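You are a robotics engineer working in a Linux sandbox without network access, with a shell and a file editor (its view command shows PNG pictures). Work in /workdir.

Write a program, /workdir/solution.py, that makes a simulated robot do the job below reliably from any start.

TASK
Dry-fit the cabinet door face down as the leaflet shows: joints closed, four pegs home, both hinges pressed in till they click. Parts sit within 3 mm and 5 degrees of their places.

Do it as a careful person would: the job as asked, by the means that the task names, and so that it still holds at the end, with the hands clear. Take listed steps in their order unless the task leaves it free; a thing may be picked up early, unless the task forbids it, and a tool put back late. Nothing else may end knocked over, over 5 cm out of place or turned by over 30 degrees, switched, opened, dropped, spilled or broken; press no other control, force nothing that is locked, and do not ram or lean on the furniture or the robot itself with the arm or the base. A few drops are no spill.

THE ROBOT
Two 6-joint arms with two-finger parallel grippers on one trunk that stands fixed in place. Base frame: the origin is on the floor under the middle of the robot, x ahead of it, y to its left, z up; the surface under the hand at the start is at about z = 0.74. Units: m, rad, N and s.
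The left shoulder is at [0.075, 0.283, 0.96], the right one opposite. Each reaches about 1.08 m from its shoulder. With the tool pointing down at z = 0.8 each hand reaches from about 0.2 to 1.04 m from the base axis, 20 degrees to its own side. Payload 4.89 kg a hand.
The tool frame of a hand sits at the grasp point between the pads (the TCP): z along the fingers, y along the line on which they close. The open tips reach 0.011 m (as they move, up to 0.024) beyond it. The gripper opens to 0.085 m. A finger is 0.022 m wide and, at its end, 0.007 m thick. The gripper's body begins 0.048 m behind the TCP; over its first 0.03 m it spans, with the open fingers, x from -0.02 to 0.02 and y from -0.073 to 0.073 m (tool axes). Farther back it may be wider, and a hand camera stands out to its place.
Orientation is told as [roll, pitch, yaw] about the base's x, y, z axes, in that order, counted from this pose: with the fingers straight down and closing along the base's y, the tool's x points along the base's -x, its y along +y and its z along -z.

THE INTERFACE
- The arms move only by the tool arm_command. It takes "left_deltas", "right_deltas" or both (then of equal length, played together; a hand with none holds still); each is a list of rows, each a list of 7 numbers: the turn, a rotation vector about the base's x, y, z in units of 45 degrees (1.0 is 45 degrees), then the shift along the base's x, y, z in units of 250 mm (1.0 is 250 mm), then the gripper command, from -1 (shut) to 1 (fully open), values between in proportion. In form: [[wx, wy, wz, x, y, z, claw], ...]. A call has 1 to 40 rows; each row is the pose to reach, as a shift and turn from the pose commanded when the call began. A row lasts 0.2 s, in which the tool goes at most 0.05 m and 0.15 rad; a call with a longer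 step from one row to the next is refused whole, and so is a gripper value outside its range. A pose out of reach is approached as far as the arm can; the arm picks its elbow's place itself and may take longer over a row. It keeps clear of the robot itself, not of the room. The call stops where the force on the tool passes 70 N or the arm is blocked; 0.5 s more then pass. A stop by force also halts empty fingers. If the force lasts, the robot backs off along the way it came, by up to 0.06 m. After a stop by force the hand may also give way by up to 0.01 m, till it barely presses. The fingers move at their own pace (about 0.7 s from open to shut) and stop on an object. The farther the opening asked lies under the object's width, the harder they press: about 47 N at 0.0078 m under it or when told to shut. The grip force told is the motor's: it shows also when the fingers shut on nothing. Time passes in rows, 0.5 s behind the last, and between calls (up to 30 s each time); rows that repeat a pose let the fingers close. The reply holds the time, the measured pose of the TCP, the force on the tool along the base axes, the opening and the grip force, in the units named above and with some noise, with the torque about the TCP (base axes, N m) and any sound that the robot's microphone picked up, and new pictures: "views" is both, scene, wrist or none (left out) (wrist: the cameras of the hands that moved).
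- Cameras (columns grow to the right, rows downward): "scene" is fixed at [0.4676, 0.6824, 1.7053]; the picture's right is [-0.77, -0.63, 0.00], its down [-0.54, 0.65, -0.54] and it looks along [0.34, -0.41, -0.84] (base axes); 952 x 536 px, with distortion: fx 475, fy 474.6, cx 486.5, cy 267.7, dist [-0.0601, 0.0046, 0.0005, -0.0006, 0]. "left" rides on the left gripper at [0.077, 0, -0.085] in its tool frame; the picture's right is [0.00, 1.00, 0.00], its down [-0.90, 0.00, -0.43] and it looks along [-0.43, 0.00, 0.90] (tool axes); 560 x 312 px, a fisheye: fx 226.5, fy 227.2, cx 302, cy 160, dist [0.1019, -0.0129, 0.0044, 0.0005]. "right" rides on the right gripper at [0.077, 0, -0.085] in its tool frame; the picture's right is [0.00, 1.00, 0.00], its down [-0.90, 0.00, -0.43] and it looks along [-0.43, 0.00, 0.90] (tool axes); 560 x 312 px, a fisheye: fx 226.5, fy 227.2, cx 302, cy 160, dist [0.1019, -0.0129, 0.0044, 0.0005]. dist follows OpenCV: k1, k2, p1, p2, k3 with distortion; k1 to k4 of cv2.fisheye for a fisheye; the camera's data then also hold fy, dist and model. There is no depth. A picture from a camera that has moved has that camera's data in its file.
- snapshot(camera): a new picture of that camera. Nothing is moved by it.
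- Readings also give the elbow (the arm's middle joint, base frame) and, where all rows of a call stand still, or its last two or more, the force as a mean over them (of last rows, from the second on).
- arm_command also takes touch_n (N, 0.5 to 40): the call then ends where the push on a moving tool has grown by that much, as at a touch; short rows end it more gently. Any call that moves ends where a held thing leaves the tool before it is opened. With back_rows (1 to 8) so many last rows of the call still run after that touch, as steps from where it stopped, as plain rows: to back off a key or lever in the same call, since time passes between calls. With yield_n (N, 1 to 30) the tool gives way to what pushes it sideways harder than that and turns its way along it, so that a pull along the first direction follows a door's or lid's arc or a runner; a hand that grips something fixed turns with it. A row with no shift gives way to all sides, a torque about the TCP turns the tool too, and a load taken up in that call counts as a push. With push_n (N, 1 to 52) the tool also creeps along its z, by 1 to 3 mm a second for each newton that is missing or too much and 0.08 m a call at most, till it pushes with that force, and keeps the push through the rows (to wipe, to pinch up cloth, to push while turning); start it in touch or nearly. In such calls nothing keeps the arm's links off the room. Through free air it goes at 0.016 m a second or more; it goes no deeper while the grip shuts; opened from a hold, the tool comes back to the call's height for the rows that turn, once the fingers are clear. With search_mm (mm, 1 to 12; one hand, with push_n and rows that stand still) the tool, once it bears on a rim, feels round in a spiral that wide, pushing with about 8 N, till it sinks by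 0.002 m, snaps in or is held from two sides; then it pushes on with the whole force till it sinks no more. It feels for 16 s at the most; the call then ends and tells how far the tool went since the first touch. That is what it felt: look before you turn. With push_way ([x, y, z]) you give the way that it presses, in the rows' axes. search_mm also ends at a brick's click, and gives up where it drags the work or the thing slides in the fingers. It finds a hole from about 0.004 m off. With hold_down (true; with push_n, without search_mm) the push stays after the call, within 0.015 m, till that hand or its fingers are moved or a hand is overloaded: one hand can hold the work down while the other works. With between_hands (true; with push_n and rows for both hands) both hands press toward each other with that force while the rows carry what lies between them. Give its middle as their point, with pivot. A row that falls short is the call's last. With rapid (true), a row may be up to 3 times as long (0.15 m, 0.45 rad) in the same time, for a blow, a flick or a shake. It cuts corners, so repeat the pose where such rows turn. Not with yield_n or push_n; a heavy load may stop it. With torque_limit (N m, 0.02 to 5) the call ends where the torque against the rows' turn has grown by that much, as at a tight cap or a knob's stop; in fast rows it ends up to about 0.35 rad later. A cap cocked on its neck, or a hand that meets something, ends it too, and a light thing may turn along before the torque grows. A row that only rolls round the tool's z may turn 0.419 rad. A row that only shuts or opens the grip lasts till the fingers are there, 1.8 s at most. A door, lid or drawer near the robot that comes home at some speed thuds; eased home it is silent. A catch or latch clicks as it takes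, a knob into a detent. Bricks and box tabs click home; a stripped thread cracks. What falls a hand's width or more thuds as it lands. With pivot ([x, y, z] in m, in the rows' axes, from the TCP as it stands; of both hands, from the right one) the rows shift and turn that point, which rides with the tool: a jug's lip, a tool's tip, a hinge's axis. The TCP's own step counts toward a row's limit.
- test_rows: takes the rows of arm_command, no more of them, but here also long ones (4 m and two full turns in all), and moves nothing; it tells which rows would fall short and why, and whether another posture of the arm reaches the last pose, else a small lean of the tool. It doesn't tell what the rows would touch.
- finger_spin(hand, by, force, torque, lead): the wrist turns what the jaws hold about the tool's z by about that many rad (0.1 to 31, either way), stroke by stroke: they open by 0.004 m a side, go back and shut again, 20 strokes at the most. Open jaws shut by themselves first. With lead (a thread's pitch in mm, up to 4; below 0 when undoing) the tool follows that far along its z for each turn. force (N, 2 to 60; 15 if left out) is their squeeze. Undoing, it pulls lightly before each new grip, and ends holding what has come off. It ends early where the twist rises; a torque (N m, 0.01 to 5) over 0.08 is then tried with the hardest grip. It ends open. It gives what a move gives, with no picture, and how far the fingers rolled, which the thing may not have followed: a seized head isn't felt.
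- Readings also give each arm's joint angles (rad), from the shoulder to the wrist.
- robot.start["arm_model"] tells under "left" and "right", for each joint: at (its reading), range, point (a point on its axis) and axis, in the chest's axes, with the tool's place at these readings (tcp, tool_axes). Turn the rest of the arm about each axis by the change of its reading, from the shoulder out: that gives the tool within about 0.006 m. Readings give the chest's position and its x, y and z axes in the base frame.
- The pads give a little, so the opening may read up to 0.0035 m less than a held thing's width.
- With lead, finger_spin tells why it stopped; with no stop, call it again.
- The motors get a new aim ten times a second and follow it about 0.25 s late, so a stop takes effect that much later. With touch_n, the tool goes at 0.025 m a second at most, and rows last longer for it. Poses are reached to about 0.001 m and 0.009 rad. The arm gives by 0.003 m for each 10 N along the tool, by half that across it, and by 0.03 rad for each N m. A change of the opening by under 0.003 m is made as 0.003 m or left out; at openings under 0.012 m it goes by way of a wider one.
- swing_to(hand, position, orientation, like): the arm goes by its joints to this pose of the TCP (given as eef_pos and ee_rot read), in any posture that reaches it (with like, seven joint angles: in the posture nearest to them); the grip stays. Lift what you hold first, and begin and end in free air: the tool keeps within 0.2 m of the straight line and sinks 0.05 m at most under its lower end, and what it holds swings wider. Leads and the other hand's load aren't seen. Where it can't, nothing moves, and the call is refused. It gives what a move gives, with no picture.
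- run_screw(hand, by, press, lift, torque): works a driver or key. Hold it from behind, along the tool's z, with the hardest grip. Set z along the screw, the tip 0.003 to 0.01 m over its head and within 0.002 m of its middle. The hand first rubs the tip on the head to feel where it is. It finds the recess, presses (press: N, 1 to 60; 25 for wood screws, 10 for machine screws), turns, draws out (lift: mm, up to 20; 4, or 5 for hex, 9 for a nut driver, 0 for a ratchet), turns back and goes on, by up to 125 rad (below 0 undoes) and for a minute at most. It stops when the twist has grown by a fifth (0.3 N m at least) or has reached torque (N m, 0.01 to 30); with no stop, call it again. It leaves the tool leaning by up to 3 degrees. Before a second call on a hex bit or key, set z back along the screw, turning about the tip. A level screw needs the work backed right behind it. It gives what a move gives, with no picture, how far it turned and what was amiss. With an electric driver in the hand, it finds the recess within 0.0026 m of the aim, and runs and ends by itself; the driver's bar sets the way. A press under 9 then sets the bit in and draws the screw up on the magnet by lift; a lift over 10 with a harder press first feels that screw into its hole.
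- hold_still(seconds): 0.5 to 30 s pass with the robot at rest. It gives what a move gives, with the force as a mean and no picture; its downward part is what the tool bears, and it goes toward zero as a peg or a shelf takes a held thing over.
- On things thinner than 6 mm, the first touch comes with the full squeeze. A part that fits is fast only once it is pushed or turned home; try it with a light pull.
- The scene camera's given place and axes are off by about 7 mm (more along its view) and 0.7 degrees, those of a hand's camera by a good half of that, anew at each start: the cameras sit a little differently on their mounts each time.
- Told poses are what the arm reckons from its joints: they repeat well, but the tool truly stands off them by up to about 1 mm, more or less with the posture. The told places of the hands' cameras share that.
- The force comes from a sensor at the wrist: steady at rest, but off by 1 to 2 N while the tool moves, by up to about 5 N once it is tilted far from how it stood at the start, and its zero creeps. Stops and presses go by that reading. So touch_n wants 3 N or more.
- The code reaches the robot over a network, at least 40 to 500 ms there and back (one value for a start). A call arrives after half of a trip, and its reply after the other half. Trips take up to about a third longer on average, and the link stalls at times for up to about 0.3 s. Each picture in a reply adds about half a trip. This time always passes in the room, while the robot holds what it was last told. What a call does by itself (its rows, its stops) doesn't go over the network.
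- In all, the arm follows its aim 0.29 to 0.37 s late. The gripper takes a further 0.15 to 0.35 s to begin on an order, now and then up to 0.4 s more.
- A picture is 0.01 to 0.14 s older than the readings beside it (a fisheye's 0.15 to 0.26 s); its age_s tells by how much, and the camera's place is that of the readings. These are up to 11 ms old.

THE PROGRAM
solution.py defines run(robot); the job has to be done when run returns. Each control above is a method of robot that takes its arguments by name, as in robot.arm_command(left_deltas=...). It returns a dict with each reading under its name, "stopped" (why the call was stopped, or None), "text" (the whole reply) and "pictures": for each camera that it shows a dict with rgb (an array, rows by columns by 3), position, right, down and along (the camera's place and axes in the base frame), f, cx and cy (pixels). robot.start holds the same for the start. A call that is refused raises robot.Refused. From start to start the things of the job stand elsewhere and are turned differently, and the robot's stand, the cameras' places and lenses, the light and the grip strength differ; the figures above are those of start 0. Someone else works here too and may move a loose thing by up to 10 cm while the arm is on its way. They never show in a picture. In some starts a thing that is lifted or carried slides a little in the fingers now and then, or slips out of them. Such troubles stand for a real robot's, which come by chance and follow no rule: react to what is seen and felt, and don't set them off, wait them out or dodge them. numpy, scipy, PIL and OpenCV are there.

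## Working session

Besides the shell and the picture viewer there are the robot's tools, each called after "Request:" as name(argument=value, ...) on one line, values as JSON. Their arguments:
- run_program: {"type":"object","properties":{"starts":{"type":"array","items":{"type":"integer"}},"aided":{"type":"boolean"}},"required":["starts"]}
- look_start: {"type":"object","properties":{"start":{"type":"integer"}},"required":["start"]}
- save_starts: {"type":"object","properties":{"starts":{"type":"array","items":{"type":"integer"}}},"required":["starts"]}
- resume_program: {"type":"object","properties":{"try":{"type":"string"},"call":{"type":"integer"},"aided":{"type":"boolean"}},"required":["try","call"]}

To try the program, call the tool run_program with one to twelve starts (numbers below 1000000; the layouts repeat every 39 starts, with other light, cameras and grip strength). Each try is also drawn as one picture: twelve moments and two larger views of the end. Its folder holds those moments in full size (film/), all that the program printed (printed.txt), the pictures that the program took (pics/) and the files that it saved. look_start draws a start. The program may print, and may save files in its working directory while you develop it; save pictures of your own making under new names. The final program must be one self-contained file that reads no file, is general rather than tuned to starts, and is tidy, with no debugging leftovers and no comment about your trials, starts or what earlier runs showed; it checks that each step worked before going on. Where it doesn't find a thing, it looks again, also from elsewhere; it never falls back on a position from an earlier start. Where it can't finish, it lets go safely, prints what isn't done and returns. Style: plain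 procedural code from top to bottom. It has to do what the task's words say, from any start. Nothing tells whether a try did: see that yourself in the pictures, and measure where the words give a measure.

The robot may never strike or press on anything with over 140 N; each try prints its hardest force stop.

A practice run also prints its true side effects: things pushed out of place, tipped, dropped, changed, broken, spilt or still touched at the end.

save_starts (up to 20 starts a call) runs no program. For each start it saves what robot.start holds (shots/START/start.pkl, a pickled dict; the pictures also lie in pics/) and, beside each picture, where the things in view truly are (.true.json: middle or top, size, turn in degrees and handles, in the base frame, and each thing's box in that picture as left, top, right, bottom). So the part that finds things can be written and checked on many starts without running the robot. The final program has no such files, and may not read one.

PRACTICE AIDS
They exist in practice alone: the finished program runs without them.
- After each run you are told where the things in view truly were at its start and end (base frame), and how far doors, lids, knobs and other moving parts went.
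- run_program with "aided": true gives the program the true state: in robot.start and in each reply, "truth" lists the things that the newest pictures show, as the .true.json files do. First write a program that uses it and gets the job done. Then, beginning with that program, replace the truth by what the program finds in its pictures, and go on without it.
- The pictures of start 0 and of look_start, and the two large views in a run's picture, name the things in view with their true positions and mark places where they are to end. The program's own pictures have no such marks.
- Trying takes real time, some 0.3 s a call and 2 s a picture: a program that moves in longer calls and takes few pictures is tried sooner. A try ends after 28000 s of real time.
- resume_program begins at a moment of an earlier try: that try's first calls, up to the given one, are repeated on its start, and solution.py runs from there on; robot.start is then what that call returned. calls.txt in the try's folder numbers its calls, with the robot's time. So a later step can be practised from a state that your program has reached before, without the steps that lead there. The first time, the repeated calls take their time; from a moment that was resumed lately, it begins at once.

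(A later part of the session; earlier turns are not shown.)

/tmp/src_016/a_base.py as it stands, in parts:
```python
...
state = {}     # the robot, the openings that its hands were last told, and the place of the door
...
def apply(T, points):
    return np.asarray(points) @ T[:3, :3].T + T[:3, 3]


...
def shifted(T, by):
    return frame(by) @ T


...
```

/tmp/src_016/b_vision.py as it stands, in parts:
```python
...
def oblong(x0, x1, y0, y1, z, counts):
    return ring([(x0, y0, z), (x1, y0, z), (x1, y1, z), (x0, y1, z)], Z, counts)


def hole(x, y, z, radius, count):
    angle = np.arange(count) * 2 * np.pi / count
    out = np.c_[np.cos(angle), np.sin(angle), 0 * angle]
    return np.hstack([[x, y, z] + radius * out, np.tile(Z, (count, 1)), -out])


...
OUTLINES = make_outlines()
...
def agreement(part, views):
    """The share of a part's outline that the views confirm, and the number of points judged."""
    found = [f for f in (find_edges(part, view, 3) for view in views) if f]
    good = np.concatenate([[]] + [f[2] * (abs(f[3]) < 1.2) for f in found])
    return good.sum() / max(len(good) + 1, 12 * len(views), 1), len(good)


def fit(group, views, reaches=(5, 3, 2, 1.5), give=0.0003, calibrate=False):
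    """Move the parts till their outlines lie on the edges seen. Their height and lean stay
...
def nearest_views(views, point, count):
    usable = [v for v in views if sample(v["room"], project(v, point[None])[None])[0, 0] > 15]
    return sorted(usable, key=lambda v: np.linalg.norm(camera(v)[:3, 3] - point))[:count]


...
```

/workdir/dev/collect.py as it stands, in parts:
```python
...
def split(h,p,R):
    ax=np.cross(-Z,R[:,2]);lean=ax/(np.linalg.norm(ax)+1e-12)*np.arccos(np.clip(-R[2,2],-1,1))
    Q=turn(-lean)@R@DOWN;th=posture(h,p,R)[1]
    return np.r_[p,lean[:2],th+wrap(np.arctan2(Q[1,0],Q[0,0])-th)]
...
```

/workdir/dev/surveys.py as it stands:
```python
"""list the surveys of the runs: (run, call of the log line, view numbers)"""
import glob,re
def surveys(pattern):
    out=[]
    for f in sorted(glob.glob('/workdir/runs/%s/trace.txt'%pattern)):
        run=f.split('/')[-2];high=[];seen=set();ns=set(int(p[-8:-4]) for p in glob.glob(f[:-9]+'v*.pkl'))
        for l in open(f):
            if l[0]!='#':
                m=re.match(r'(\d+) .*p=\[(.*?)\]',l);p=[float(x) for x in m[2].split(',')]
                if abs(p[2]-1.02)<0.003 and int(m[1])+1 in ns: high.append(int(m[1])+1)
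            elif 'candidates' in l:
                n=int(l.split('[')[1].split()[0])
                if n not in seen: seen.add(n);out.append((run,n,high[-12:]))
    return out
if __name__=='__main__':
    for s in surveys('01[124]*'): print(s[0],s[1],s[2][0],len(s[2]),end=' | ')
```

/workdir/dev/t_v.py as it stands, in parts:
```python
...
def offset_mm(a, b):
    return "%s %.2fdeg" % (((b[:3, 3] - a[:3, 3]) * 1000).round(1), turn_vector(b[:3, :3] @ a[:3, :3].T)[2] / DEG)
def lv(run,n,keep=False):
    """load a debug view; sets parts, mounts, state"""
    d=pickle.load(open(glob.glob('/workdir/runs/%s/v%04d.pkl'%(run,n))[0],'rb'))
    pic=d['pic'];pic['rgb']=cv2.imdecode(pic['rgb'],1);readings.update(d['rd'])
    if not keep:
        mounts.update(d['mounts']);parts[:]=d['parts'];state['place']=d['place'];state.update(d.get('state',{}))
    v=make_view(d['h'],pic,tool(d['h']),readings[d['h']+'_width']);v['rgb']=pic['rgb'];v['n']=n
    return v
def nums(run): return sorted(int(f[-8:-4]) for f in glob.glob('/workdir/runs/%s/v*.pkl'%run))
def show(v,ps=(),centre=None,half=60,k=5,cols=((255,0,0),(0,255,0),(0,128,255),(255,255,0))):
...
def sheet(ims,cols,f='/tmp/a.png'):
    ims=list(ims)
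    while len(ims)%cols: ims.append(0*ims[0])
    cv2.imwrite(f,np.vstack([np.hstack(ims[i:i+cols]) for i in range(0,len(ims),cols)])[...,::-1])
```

```bash
cd /workdir; grep -h "in hand hinge" runs/01[1-6]*/trace.txt | awk '{print $7,$8}' | sort -n | awk '{printf "%s/%s ",$1,$2}'; echo; echo; grep -h "in hand peg" runs/01[1-6]*/trace.txt | awk '{print $7,$8}' | sort -n | awk '{printf "%s/%s ",$1,$2}' | cut -c1-900; echo; grep "in hand hinge" runs/01[1-6]*/trace.txt | awk '$7<0.66' | cut -c1-150;  grep -h "in hand" runs/01[1-6]*/trace.txt | python3 -c "
import sys,re
for l in sys.stdin:
    v=[float(x) for x in re.findall(r'-?\d+\.\d*',l.split('[')[-1])]
    if max(map(abs,v))>1.9: print(l.strip())
"
```

```text
0.18/39 0.4/41 0.4/46 0.41/42 0.44/39 0.45/39 0.45/40 0.48/38 0.48/38 0.48/38 0.49/37 0.49/39 0.5/37 0.5/39 0.51/38 0.51/38 0.51/39 0.52/40 0.52/40 0.52/40 0.52/40 0.53/39 0.54/38 0.54/38 0.54/38 0.54/39 0.54/42 0.55/39 0.55/39 0.57/38 0.57/40 0.58/37 0.58/38 0.58/39 0.58/39 0.59/38 0.59/38 0.59/38 0.59/38 0.6/38 0.6/39 0.6/39 0.6/39 0.61/38 0.61/38 0.61/39 0.62/38 0.62/38 0.62/39 0.62/39 0.63/38 0.63/39 0.68/37 0.71/38 0.72/38 0.77/40 0.8/38 0.82/40 

0.5/6 0.5/6 0.5/6 0.5/6 0.5/6 0.5/6 0.5/6 0.5/6 0.5/6 0.5/7 0.57/6 0.67/10 0.67/2 0.67/8 0.67/8 0.67/8 0.67/8 0.67/8 0.67/8 0.67/8 0.67/8 0.67/8 0.67/8 0.67/8 0.67/8 0.67/8 0.67/8 0.67/8 0.67/8 0.67/8 0.67/8 0.67/8 0.67/8 0.75/3 0.75/9 0.75/9 0.75/9 0.75/9 0.75/9 0.75/9 0.75/9 0.75/9 0.78/8 0.82/10 0.83/10 0.83/10 0.83/10 0.83/10 0.83/10 0.83/10 0.83/10 0.83/10 0.83/10 0.83/10 0.83/10 0.83/10 0.83/10 0.83/10 0.83/11 0.83/12 0.84/6 0.85/12 0.85/12 0.85/12 0.85/12 0.85/12 0.86/6 0.86/6 0.86/6 0.86/6 0.86/6 0.86/6 0.86/6 0.89/8 0.89/8 0.89/8 0.89/8 0.89/8 0.89/8 0.89/8 0.89/8 0.89/8 0.89/8 0.89/8 0.89/8 0.89/8 0.89/8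 0.9/9 0.9/9 0.9/9 0.9/9 0.9/9 0.9/9 0.91/10 0.91/10 0.91/10 0.91/10 0.91/10 0.91/10 0.91/10 0.91/10 0.92/11 0.92/11 0.92/11 0.92/11 0.92/11 0.92/11 0.92/11 0.92/11 0.92/12 0.92/12 0.92/12 0.92/12 0.92/12 0.92/12 0.92/12 0.92/12 0.92/12 0.92/12 0.92/12 0.92/12 0.92/12 0.92/12 0.

runs/012_start85/trace.txt:## [590 1288s] in hand hinge 0.6 39 [-0.   0.1 -0. ]
runs/012_start85/trace.txt:## [694 1507s] in hand hinge 0.45 39 [-0. -0. -0.]
runs/012_start85/trace.txt:## [700 1518s] in hand hinge 0.62 39 [-0.  -0.1 -0. ]
runs/012_start92/trace.txt:## [474 1026s] in hand hinge 0.52 40 [-0. -0.  0.]
runs/012_start92/trace.txt:## [544 1169s] in hand hinge 0.52 40 [0.  0.3 0. ]
runs/012_start93/trace.txt:## [595 1394s] in hand hinge 0.6 39 [ 0.  -0.1 -0. ]
runs/012_start93/trace.txt:## [683 1582s] in hand hinge 0.52 40 [-0.   0.6  0. ]
runs/012_start98/trace.txt:## [528 964s] in hand hinge 0.44 39 [0.  0.3 0. ]
runs/012_start98/trace.txt:## [589 1068s] in hand hinge 0.61 39 [-0. -0.  0.]
runs/014_start100/trace.txt:## [728 1637s] in hand hinge 0.58 38 [ 0. -0. -0.]
runs/014_start101/trace.txt:## [891 1936s] in hand hinge 0.49 37 [-0.   0.4  0. ]
runs/014_start102/trace.txt:## [573 1187s] in hand hinge 0.61 38 [0.  0.2 0. ]
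runs/014_start102/trace.txt:## [781 1625s] in hand hinge 0.54 42 [ 0.   3.6 -0. ]
runs/014_start102/trace.txt:## [787 1634s] in hand hinge 0.41 42 [-0.  -1.1 -0. ]
runs/014_start105/trace.txt:## [625 1306s] in hand hinge 0.54 39 [0. 0. 0.]
runs/014_start105/trace.txt:## [693 1442s] in hand hinge 0.53 39 [ 0.   0.1 -0. ]
runs/014_start107/trace.txt:## [638 1308s] in hand hinge 0.48 38 [-0.  0.  0.]
runs/014_start107/trace.txt:## [684 1398s] in hand hinge 0.54 38 [-0.   0.1  0. ]
runs/014_start108/trace.txt:## [608 1225s] in hand hinge 0.54 38 [ 0.  -0.3 -0. ]
runs/014_start108/trace.txt:## [700 1409s] in hand hinge 0.63 39 [-0.   0.2  0. ]
runs/015_start120/trace.txt:## [502 1045s] in hand hinge 0.51 39 [ 0.   0.2 -0. ]
runs/015_start120/trace.txt:## [669 1407s] in hand hinge 0.59 38 [ 0.   0.1 -0. ]
runs/015_start121/trace.txt:## [619 1256s] in hand hinge 0.5 39 [ 0.   0.3 -0. ]
runs/015_start121/trace.txt:## [665 1346s] in hand hinge 0.45 40 [-0.   1.7  0. ]
runs/015_start123/trace.txt:## [566 1228s] in hand hinge 0.62 38 [-0.   0.3  0. ]
runs/015_start123/trace.txt:## [763 1655s] in hand hinge 0.5 37 [ 0.   0.4 -0. ]
runs/015_start124/trace.txt:## [743 1512s] in hand hinge 0.48 38 [0.  0.1 0. ]
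runs/015_start124/trace.txt:## [802 1624s] in hand hinge 0.48 38 [ 0. -0. -0.]
runs/015_start125/trace.txt:## [688 1518s] in hand hinge 0.62 39 [-0.   0.3 -0. ]
runs/015_start125/trace.txt:## [753 1658s] in hand hinge 0.6 39 [ 0.   0.6 -0. ]
runs/015_start127/trace.txt:## [510 1096s] in hand hinge 0.58 37 [-0.   0.1  0. ]
runs/015_start127/trace.txt:## [555 1188s] in hand hinge 0.55 39 [ 0.   0.3 -0. ]
runs/016_start167/trace.txt:## [473 906s] in hand hinge 0.18 39 [-0.  -2.8 -0. ]
runs/016_start169/trace.txt:## [497 912s] in hand hinge 0.55 39 [ 0.   0.4 -0. ]
runs/016_start169/trace.txt:## [562 1031s] in hand hinge 0.58 39 [ 0.   0.6 -0. ]
runs/016_start170/trace.txt:## [669 1260s] in hand hinge 0.49 39 [-0.  2.  0.]
runs/016_start170/trace.txt:## [678 1270s] in hand hinge 0.57 40 [ 0.   0.1 -0. ]
runs/016_start170/trace.txt:## [756 1401s] in hand hinge 0.51 38 [0.  0.1 0. ]
runs/016_start171/trace.txt:## [469 1007s] in hand hinge 0.54 38 [-0. -0.  0.]
runs/016_start171/trace.txt:## [530 1135s] in hand hinge 0.51 38 [-0.   0.1  0. ]
runs/016_start172/trace.txt:## [472 850s] in hand hinge 0.59 38 [-0.   0.4 -0. ]
runs/016_start172/trace.txt:## [518 928s] in hand hinge 0.6 38 [0.  0.4 0. ]
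runs/016_start173/trace.txt:## [565 1078s] in hand hinge 0.52 40 [ 0.  -1.4  0. ]
runs/016_start173/trace.txt:## [652 1225s] in hand hinge 0.4 46 [-0.   1.7  0. ]
runs/016_start174/trace.txt:## [570 1093s] in hand hinge 0.4 41 [ 0.   0.8 -0. ]
runs/016_start174/trace.txt:## [690 1284s] in hand hinge 0.62 38 [-0. -0. -0.]
runs/016_start176/trace.txt:## [486 975s] in hand hinge 0.61 38 [ 0.   0.1 -0. ]
runs/016_start176/trace.txt:## [545 1089s] in hand hinge 0.58 39 [-0.   0.4  0. ]
runs/016_start177/trace.txt:## [593 1083s] in hand hinge 0.63 38 [-0.   0.1  0. ]
runs/016_start177/trace.txt:## [657 1195s] in hand hinge 0.59 38 [-0.   0.2  0. ]
runs/016_start178/trace.txt:## [538 1034s] in hand hinge 0.57 38 [ 0.   0.1 -0. ]
runs/016_start178/trace.txt:## [587 1121s] in hand hinge 0.59 38 [-0.  0.  0.]
## [372 822s] in hand peg 0.92 11 [-2.2 -0.2  0.8]
## [439 940s] in hand peg 0.91 10 [-2.4  0.2  0.9]
## [781 1625s] in hand hinge 0.54 42 [ 0.   3.6 -0. ]
## [595 1398s] in hand peg 0.83 11 [ 5.4  0.4 -0. ]
## [398 848s] in hand peg 0.86 6 [-6.7 -0.6  1.2]
## [461 954s] in hand peg 0.92 12 [-2.3  0.3  0.8]
## [473 906s] in hand hinge 0.18 39 [-0.  -2.8 -0. ]
## [669 1260s] in hand hinge 0.49 39 [-0.  2.  0.]
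```

```bash
cd /workdir; grep "TROUBLE" runs/016*/trace.txt | grep -v "start167\|start175" | cut -c1-150; grep -h "awkward" runs/016*/trace.txt | wc -l;  grep "awkward" runs/016*/trace.txt | cut -c10-150 | head -20; grep -h "hinge at\|peg at" runs/01[456]*/trace.txt | awk '{print $4, $0}' | grep False | cut -c1-100 | head -20
```

```text
runs/016_start170/trace.txt:## [70 154s] TROUBLE the left hand does not hold the rail 
runs/016_start170/trace.txt:## [188 383s] TROUBLE a part slipped out of the left hand 
runs/016_start170/trace.txt:## [568 1077s] TROUBLE the left hand did not get where it was sent 
runs/016_start173/trace.txt:## [379 730s] TROUBLE a part slipped out of the right hand 
runs/016_start173/trace.txt:## [498 952s] TROUBLE a part slipped out of the left hand 
runs/016_start173/trace.txt:## [600 1134s] TROUBLE a part slipped out of the left hand 
runs/016_start174/trace.txt:## [194 386s] TROUBLE a part slipped out of the left hand 
runs/016_start174/trace.txt:## [232 477s] TROUBLE a part slipped out of the left hand 
runs/016_start176/trace.txt:## [229 488s] TROUBLE a part slipped out of the left hand 
runs/016_start177/trace.txt:## [273 502s] TROUBLE the plank does not enter its joint 
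runs/016_start178/trace.txt:## [55 127s] TROUBLE a finger met something beside the rail 
2
start167/trace.txt:## [564 1099s] awkward travel left [0.8519 0.1993 0.863 ] [ 0.8592 -0.0459  0.8112] 2.26
start167/trace.txt:## [569 1111s] awkward travel left [ 0.8592 -0.0375  0.8312] [0.8519 0.0593 0.863 ] 1.84
peg ## [656 1315s] peg at [-0.1  0.3 12.9] -0.21deg False
peg ## [475 964s] peg at [0.  0.3 8.8] 0.02deg False
peg ## [467 923s] peg at [ 0.3 -0.2  1.2] -0.02deg False
hinge ## [487 926s] hinge at [-1.4 -0.9 -7.1] 0.18deg False
```

```bash
cd /workdir; grep -n -B12 -A8 "did not get where" runs/016_start170/trace.txt | cut -c1-220; grep -n "^##" runs/016_start177/trace.txt | awk -F'[][ ]+' '$2>195 && $2<320' | grep -v "line up\|candidates" | cut -c1-170
```

```text
658-555 1056.8 l n=20  e=[ 0.  -0.  -0.5] p=[0.7244, 0.364, 0.8743] r=[0.087, -0.363, 2.352] F=[-1.1, -0.8, 0.4] w=0.0308  
659-556 1058.3 l n=4  e=[-0.1 -0.5 -0.4] p=[0.707, 0.3903, 0.8759] r=[-0.001, -0.431, 2.618] F=[0.0, -1.2, 0.5] w=0.0308  
660-558 1060.8 l n=8  e=[ 0.  -0.2 -0.2] p=[0.8321, 0.6071, 0.8761] r=[-0.001, -0.431, 2.616] F=[-0.6, -0.9, 0.5] w=0.0308  
661-560 1062.9 l n=5  e=[-0.1 -0.5 -0.4] p=[0.7695, 0.4986, 0.8759] r=[-0.001, -0.431, 2.616] F=[-0.6, -0.3, -0.2] w=0.0308  
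662-## [561 1063s] confirm hinge 0.85 hinge [0.7368 0.5181 0.788 ] yaw 149.2 lean 0.0 moved [ 1.3 -0.6 -0. ] -0.76deg
663-562 1064.3 l n=3  e=[-0.  -0.1 -0.2] p=[0.748, 0.5113, 0.8199] r=[0.0, -0.433, 2.608] F=[-0.7, -0.8, 0.4] w=0.0308  
664-563 1066.6 l n=8 {'touch_n': 7} e=[ 0.1 -0.1 -0.1] p=[0.738, 0.5173, 0.7947] r=[0.0, -0.431, 2.607] F=[-0.8, -1.4, 0.5] w=0.0308  
665-564 1068.3 l n=2  e=[ 0.1 -0.  -0.3] p=[0.738, 0.5174, 0.7945] r=[0.0, -0.433, 2.608] F=[-0.3, -1.1, 0.6] w=0.0180  
666-565 1069.6 l n=3  e=[0.  0.2 0.1] p=[0.7379, 0.5176, 0.8249] r=[-0.002, -0.431, 2.608] F=[-0.6, -1.0, 0.6] w=0.0184  
667-566 1074.8 l n=22  e=[-0.1  0.1  6.5] p=[0.8937, 0.128, 0.843] r=[-0.029, -0.393, 0.125] F=[-3.2, 3.8, 10.6] w=0.0180  
668-567 1076.1 l n=3  e=[-0.3 -0.5  6. ] p=[0.9009, 0.1089, 0.8425] r=[0.007, -0.429, -0.005] F=[-3.0, 2.3, 8.7] w=0.0180  
669-568 1076.9 l n=1  e=[-0.6 -0.2  5.8] p=[0.9006, 0.1092, 0.8423] r=[0.004, -0.44, 0.003] F=[-6.6, 2.9, 17.8] w=0.0180  
670:## [568 1077s] TROUBLE the left hand did not get where it was sent 
671-569 1078.0 l n=2  e=[  0.8   0.  -12.9] p=[0.9014, 0.1092, 0.8494] r=[-0.005, -0.433, 0.009] F=[0.3, -0.9, -2.3] w=0.0180  
672-570 1083.0 l n=21  e=[  1.4   0.4 -12.4] p=[0.7468, 0.4992, 0.8477] r=[0.025, -0.386, 2.485] F=[0.0, -0.8, -0.4] w=0.0180  
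673-571 1084.5 l n=4  e=[ 1.9 -0.3  0.7] p=[0.7399, 0.5171, 0.8202] r=[-0.011, -0.435, 2.611] F=[-2.7, -3.2, 30.0] w=0.0180  
674-572 1085.4 l n=1  e=[1.4 0.1 0.8] p=[0.7394, 0.5175, 0.8203] r=[-0.009, -0.426, 2.609] F=[0.7, -4.0, 29.3] w=0.0180  
675-574 1086.7 l n=9 {'touch_n': 5} e=[0. 0. 0.] p=[0.7401, 0.5184, 0.8185] r=[-0.007, -0.431, 2.611] F=[-0.8, -1.7, 1.9] w=0.0180 stopped in row 3 (left hand): the force on the tool changed by as much as was asked; the 
676-575 1088.1 l n=2  e=[ 0.7 -0.3  0.6] p=[0.7408, 0.5181, 0.8191] r=[-0.007, -0.431, 2.609] F=[-0.6, -0.9, 0.7] w=0.0288  
677-576 1089.4 l n=3  e=[ 0.4 -0.6  1. ] p=[0.7655, 0.5026, 0.8831] r=[-0.007, -0.431, 2.609] F=[-1.1, -1.0, 0.1] w=0.0288  
678-577 1094.9 l n=23  e=[ 0.4 -0.2  0.9] p=[0.6654, 0.6523, 1.019] r=[0.014, 0.019, 0.119] F=[-0.1, -0.6, 0.1] w=0.0852  
231:## [205 418s] remeasure rail 0.97 118 moved [-0.1  0.1 -0. ] -0.38deg
232:## [205 418s] remeasure rail 0.98 125 moved [0.4 0.3 0. ] 0.26deg
233:## [205 418s] confirm plank 0.94 plank [0.6608 0.1295 0.761 ] yaw 0.3 lean 0.0 moved [0.2 0.1 0. ] 0.24deg
234:## [205 418s] rail ends apart 248.5 [array([-190.7, -123.8,   -0. ]), array([-190.5,  124.7,   -0. ])]
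245:## [215 433s] remeasure rail 0.96 117 moved [ 0.1 -0.4  0. ] 0.45deg
246:## [215 433s] remeasure rail 0.97 125 moved [-0.  -0.3  0. ] -0.11deg
247:## [215 433s] confirm plank 0.96 plank [0.6609 0.1294 0.761 ] yaw 0.3 lean 0.0 moved [ 0.1 -0.1 -0. ] -0.02deg
248:## [215 433s] rail ends apart 249.5 [array([-190.7, -124.9,   -0. ]), array([-190.5,  124.6,    0. ])]
263:## [226 453s] slid plank 0 0 in by -0.3 F [-2.   0.2  3. ]
274:## [233 460s] slid plank 0 -0.0005 in by -3.7 F [ 0.1 -0.5  0.7]
286:## [241 468s] slid plank 0.0007 0 in by -0.3 F [-0.3 -0.2  1.4]
297:## [248 475s] slid plank -0.0007 0 in by -3.8 F [ 0.4 -0.6  1. ]
309:## [256 485s] slid plank 0 0.0006 in by -0.1 F [-1.   0.1 -0.8]
320:## [263 492s] slid plank 0.0015 0 in by -2.9 F [ 0.3 -0.5  2.3]
332:## [271 500s] slid plank -0.0015 0 in by -3.2 F [ 0.1 -0.5  1.1]
335:## [273 502s] TROUBLE the plank does not enter its joint 
353:## [301 541s] found 1.0 plain stile [ 0.777  -0.3224  0.7648] yaw -90.3 lean 15.6
355:## [301 541s] found 0.99 plank [0.7943 0.5806 0.7601] yaw 106.3 lean 9.0
356:## [301 541s] found 0.98 plank [0.6882 0.1272 0.761 ] yaw 0.1 lean 0.0
358:## [301 541s] found 0.99 hinge [0.9408 0.5259 0.7563] yaw -26.1 lean 96.5
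359:## [301 541s] found 0.93 hinge [0.9028 0.3842 0.761 ] yaw 60.0 lean 104.0
361:## [301 541s] found 0.77 peg [ 0.9004 -0.1505  0.769 ] yaw -0.2 lean 0.0
362:## [301 541s] found 0.76 peg [ 0.8999 -0.1908  0.769 ] yaw 0.1 lean 0.0
363:## [301 541s] found 0.76 peg [ 0.9001 -0.1105  0.769 ] yaw 0.5 lean 0.0
364:## [301 541s] found 0.74 peg [ 0.9001 -0.0705  0.769 ] yaw 0.3 lean 0.0
365:## [301 541s] ==== step plank cpu 114
366:## [301 541s] take plank [0.6882 0.1272 0.761 ] yaw 0.1 lean 0.0 left cost 0.4 tool [0.688 0.127 0.772] [ 0. -0. 90.] -> [0.661 0.129 0.772] [ 0.  0. 90.] True
370:## [306 581s] confirm plank 0.99 plank [0.6878 0.1277 0.761 ] yaw 0.1 lean 0.0 moved [-0.5  0.5  0. ] -0.01deg
381:## [318 602s] remeasure rail 0.99 119 moved [-0.1  0.2 -0. ] -0.20deg
382:## [318 602s] remeasure rail 0.97 127 moved [-0.2  0.3  0. ] -0.01deg
383:## [318 602s] confirm plank 0.96 plank [0.6606 0.1294 0.761 ] yaw 0.1 lean 0.0 moved [ 0. -0.  0.] 0.05deg
384:## [318 602s] rail ends apart 249.3 [array([-190.8, -124.4,   -0. ]), array([-190.7,  124.9,    0. ])]
```

```bash
cd /workdir; sed -n '249,275p;332,342p' runs/016_start177/trace.txt | grep -v "line up" | cut -c1-170; sed -n '225,231p' runs/016_start177/trace.txt | cut -c1-170
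```

```text
216 437.1 l n=16  e=[0.1 0.3 0.1] p=[0.661, 0.1297, 0.8424] r=[0.0, 0.0, 1.578] F=[-0.2, -0.2, 0.2] w=0.0627  
217 438.2 l n=2  e=[0.3 0.4 0.4] p=[0.6612, 0.1298, 0.8007] r=[0.0, 0.0, 1.578] F=[-0.1, -0.4, 0.0] w=0.0627  
218 440.6 l n=8 {'touch_n': 7} e=[0.2 0.2 0.1] p=[0.6611, 0.1296, 0.7724] r=[0.0, 0.0, 1.578] F=[-0.4, -0.1, 0.0] w=0.0627  
219 443.0 l n=2  e=[0.1 0.2 0.3] p=[0.661, 0.1296, 0.7726] r=[0.0, 0.0, 1.578] F=[-0.1, -0.2, 0.2] w=0.0499  
220 444.1 l n=2  e=[0.4 0.5 0.5] p=[0.6613, 0.1299, 0.7797] r=[0.0, 0.0, 1.578] F=[-0.2, -0.2, -1.5] w=0.0499  
221 446.6 l n=9 {'touch_n': 7} e=[0.  0.6 0.7] p=[0.695, 0.1303, 0.7799] r=[0.0, 0.0, 1.578] F=[-1.3, -0.4, 0.4] w=0.0499  
222 447.5 l n=1  e=[-0.1  0.5  1.3] p=[0.6948, 0.1298, 0.78] r=[0.0, 0.0, 1.578] F=[-0.2, 0.8, 2.3] w=0.0499  
223 448.5 l n=1  e=[-0.3  0.5  1.7] p=[0.6947, 0.1297, 0.7799] r=[0.0, 0.0, 1.578] F=[0.3, 0.4, 2.4] w=0.0499  
224 449.4 l n=1  e=[ 0.3 -0.   2.2] p=[0.6955, 0.1291, 0.7799] r=[0.0, 0.0, 1.578] F=[-1.2, 1.0, 5.1] w=0.0499  
225 451.6 l n=17 {'touch_n': 5} e=[0. 0. 0.] p=[0.6987, 0.129, 0.7799] r=[0.0, 0.0, 1.571] F=[-1.5, -0.1, 2.3] w=0.0499 stopped in row 8 (left hand): the force on the too
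226 452.8 l n=13 {'touch_n': 5} e=[0. 0. 0.] p=[0.6987, 0.1291, 0.7799] r=[0.002, 0.0, 1.571] F=[-2.0, 0.2, 3.0] w=0.0499 stopped in row 3 (left hand): the force on the t
## [226 453s] slid plank 0 0 in by -0.3 F [-2.   0.2  3. ]
227 453.9 l n=2  e=[ 1.3  0.5 -0.1] p=[0.6963, 0.1296, 0.7798] r=[0.0, 0.0, 1.574] F=[1.6, 0.2, 4.5] w=0.0499  
228 454.8 l n=1  e=[0.9 0.5 1.1] p=[0.6959, 0.1296, 0.7798] r=[0.0, 0.0, 1.572] F=[2.4, 0.6, 5.7] w=0.0499  
229 455.7 l n=1 {'touch_n': 7} e=[ 0.6 -0.2  1. ] p=[0.6956, 0.1295, 0.7797] r=[0.0, 0.0, 1.572] F=[1.9, -1.3, 5.2] w=0.0499  
230 456.6 l n=1  e=[ 1.1 -0.5  1.7] p=[0.6956, 0.1295, 0.7797] r=[0.0, 0.0, 1.574] F=[2.1, -1.5, 6.9] w=0.0499  
231 457.6 l n=1  e=[ 1.4 -0.6  2.4] p=[0.6955, 0.1295, 0.7797] r=[-0.002, 0.0, 1.574] F=[2.2, -1.3, 6.6] w=0.0499  
232 458.5 l n=1  e=[ 1.8 -0.7  3.1] p=[0.6955, 0.1296, 0.7797] r=[0.0, 0.0, 1.574] F=[3.3, -2.9, 9.5] w=0.0499  
233 459.6 l n=17 {'touch_n': 5} e=[0. 0. 0.] p=[0.6953, 0.1297, 0.7797] r=[0.0, 0.0, 1.574] F=[0.1, -0.5, 0.7] w=0.0499 stopped in row 3 (left hand): the force on the too
## [233 460s] slid plank 0 -0.0005 in by -3.7 F [ 0.1 -0.5  0.7]
234 460.6 l n=1  e=[0.4 0.  0. ] p=[0.6954, 0.1297, 0.7797] r=[0.002, 0.0, 1.574] F=[-0.4, -0.2, -0.2] w=0.0499  
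## [271 500s] slid plank -0.0015 0 in by -3.2 F [ 0.1 -0.5  1.1]
272 501.0 l n=1  e=[-0.1  0.6  0.3] p=[0.6949, 0.1284, 0.78] r=[0.0, 0.0, 1.572] F=[0.1, -0.2, 0.1] w=0.0499  
273 502.4 l n=9 {'touch_n': 6} e=[0. 0. 0.] p=[0.6878, 0.1285, 0.7798] r=[0.0, 0.0, 1.572] F=[-2.4, 0.3, 3.8] w=0.0499 stopped in row 5 (left hand): the force on the tool
## [273 502s] TROUBLE the plank does not enter its joint 
274 504.6 l n=2  e=[0.2 0.  0. ] p=[0.688, 0.1285, 0.7798] r=[0.0, 0.0, 1.572] F=[-0.4, -0.2, -0.2] w=0.0608  
275 505.9 l n=3  e=[ 0.   0.  -1.6] p=[0.6878, 0.1285, 0.8482] r=[0.0, 0.0, 1.572] F=[-0.2, -0.3, -0.8] w=0.0608  
276 510.2 l n=18  e=[ 0.3 -0.  -2.1] p=[0.6603, 0.7, 1.0179] r=[0.003, 0.002, 0.356] F=[-0.1, -0.8, 0.0] w=0.0848  
277 511.2 l n=1  e=[ 0.4 -0.3 -0.1] p=[0.6604, 0.6997, 1.0199] r=[-0.003, -0.003, 0.348] F=[-0.1, -0.5, -0.6] w=0.0848  
279 513.6 l n=8  e=[-0.2 -0.1  0.3] p=[0.6598, 0.4699, 1.0203] r=[-0.003, -0.003, 0.348] F=[0.0, 0.2, -0.5] w=0.0848  
281 516.1 l n=8  e=[-0.1 -0.4  0.2] p=[0.6599, 0.2296, 1.0202] r=[-0.003, -0.003, 0.348] F=[0.3, 0.2, -0.1] w=0.0848  
283 518.1 l n=6  e=[ 0.   0.3 -0.3] p=[0.82, 0.2303, 1.0197] r=[-0.004, -0.091, 0.349] F=[0.0, -0.2, -0.4] w=0.0848  
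198 406.1 l n=16  e=[-0.3 -0.   0.4] p=[0.6603, 0.1292, 0.7981] r=[-0.003, 0.005, 1.567] F=[0.0, -0.1, -0.3] w=0.0499  
199 408.6 l n=9 {'touch_n': 5} e=[0.  0.4 0.5] p=[0.6606, 0.1296, 0.7732] r=[-0.003, 0.003, 1.567] F=[-0.3, -0.3, -0.3] w=0.0499  
200 410.1 l n=2  e=[0.1 0.4 0.6] p=[0.6607, 0.1296, 0.7733] r=[0.004, 0.002, 1.574] F=[-0.2, -0.3, 0.2] w=0.0611  
201 411.6 l n=3  e=[-0.1  0.4  0.7] p=[0.6605, 0.1296, 0.8434] r=[0.002, 0.002, 1.574] F=[-0.2, -0.5, -1.0] w=0.0611  
202 415.9 l n=16  e=[-0.4 -0.1  0.3] p=[0.7112, 0.0594, 0.8633] r=[0.002, 0.004, 0.0] F=[-0.2, 0.2, -0.3] w=0.0851  
204 418.1 l n=6  e=[-0.   0.9  0.5] p=[0.7115, 0.2004, 0.8635] r=[0.002, 0.002, 0.0] F=[0.0, -0.6, -0.2] w=0.0851  
## [205 418s] remeasure rail 0.97 118 moved [-0.1  0.1 -0. ] -0.38deg
```

```bash
cd /workdir; grep -h "hinge at" runs/01[2-6]*/trace.txt | python3 -c "
import sys,re
print(sorted((float(re.findall(r'-?\d+\.\d*',l.split('[')[-1])[2]),l.split()[-1][0]) for l in sys.stdin))"; cat > dev/t_fence.py <<'E'
exec(open('/workdir/dev/t_v.py').read())
sys.path.insert(0,'/workdir/dev')
from surveys import surveys
ims=[]
for r in (0.002,0.003,0.004):
  OUTLINES['fence']=np.vstack([oblong(0.025,0.045,-0.156,0.156,-0.005,(6,28,6,0))]+[hole(0.035,y,-0.005,r,8) for y in (-0.12,0,0.12)])
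  for run,n,ns in surveys('016*'):
    if (run[-3:],n) not in (('170',48),('174',48),('175',311),('175',377),('167',520),('167',734),('173',48),('177',301)): continue
    vs=[lv(run,k) for k in ns];lv(run,[k for k in nums(run) if k>n][0])
    best=[]
    for by in [0*X]+([0.02*X] if run[-3:]=='175' else []):
        f={'kind':'fence','pose':shifted(state['place'],by),'placed':False};near=nearest_views(vs,apply(f['pose'],[0.035,0,0]),4)
        fit([f],near,(10,6,3,1.5) if by.any() else (3,2,1.5),give=1e-5);best.append((agreement(f,near)[0],f))
    s,f=max(best,key=lambda b:b[0])
    print(r,run[-3:],n,[round(b[0],2) for b in best],offset_mm(state['place'],f['pose']))
    if r==0.003: ims.append(show(near[0],[f],apply(f['pose'],[0.035,0,0]),half=130,k=2))
sheet(ims,3)
E
python3 dev/t_fence.py
```

```text
[(-7.1, 'F'), (-1.2, 'T'), (-1.1, 'T'), (-0.6, 'T'), (-0.2, 'T'), (-0.2, 'T'), (-0.2, 'T'), (-0.2, 'T'), (-0.2, 'T'), (-0.1, 'T'), (-0.1, 'T'), (-0.1, 'T'), (-0.1, 'T'), (0.0, 'T'), (0.0, 'T'), (-0.0, 'T'), (0.1, 'T'), (0.1, 'T'), (0.2, 'T'), (0.2, 'T'), (0.2, 'T'), (0.2, 'T'), (0.3, 'T'), (0.3, 'T'), (0.3, 'T'), (0.3, 'T'), (0.3, 'T'), (0.3, 'T'), (0.4, 'T'), (0.4, 'T'), (0.4, 'T'), (0.4, 'T'), (0.4, 'T'), (0.4, 'T'), (0.4, 'T'), (0.4, 'T'), (0.5, 'T'), (0.5, 'T'), (0.5, 'T'), (0.6, 'T'), (0.6, 'T'), (0.6, 'T'), (0.6, 'T'), (0.7, 'T'), (0.7, 'T'), (0.9, 'T'), (1.1, 'T'), (1.1, 'T'), (1.3, 'T'), (2.6, 'T'), (2.8, 'T'), (2.9, 'T'), (4.0, 'T')]
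0.002 167 520 [np.float64(0.69)] [-1.3 -0.5  0. ] -0.10deg
0.002 167 734 [np.float64(0.66)] [-1.5  0.3  0. ] 0.04deg
0.002 170 48 [np.float64(0.69)] [-1.6  0.1 -0. ] -0.06deg
0.002 173 48 [np.float64(0.65)] [-1.2 -0.3 -0. ] -0.13deg
0.002 174 48 [np.float64(0.73)] [-1.5 -0.7  0. ] -0.01deg
0.002 175 311 [np.float64(0.25), np.float64(0.72)] [21.4 -3.8 -0. ] -2.11deg
0.002 175 377 [np.float64(0.22), np.float64(0.69)] [21.1 -5.4  0. ] -2.17deg
0.002 177 301 [np.float64(0.73)] [-1.7 -0.5  0. ] -0.01deg
0.003 167 520 [np.float64(0.78)] [-1.1 -0.7  0. ] -0.12deg
0.003 167 734 [np.float64(0.71)] [-1.3 -0.4  0. ] 0.04deg
0.003 170 48 [np.float64(0.79)] [-1.4 -0.9 -0. ] -0.04deg
0.003 173 48 [np.float64(0.76)] [-1.1 -0.4 -0. ] -0.10deg
0.003 174 48 [np.float64(0.81)] [-1.4 -0.3  0. ] -0.06deg
0.003 175 311 [np.float64(0.24), np.float64(0.72)] [21.5 -3.8 -0. ] -2.09deg
0.003 175 377 [np.float64(0.23), np.float64(0.79)] [21.3 -4.9  0. ] -2.16deg
0.003 177 301 [np.float64(0.82)] [-1.5 -0.2  0. ] -0.05deg
0.004 167 520 [np.float64(0.76)] [-1.2 -0.5  0. ] -0.09deg
0.004 167 734 [np.float64(0.69)] [-1.5  0.4  0. ] 0.05deg
0.004 170 48 [np.float64(0.77)] [-1.4 -0.2 -0. ] -0.03deg
0.004 173 48 [np.float64(0.75)] [-1.2  0.2 -0. ] -0.10deg
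0.004 174 48 [np.float64(0.81)] [-1.4  0.4 -0. ] -0.04deg
0.004 175 311 [np.float64(0.24), np.float64(0.73)] [21.5 -3.4  0. ] -2.10deg
0.004 175 377 [np.float64(0.22), np.float64(0.82)] [21.2 -4.3  0. ] -2.16deg
0.004 177 301 [np.float64(0.77)] [-1.6  0.3  0. ] -0.06deg
```

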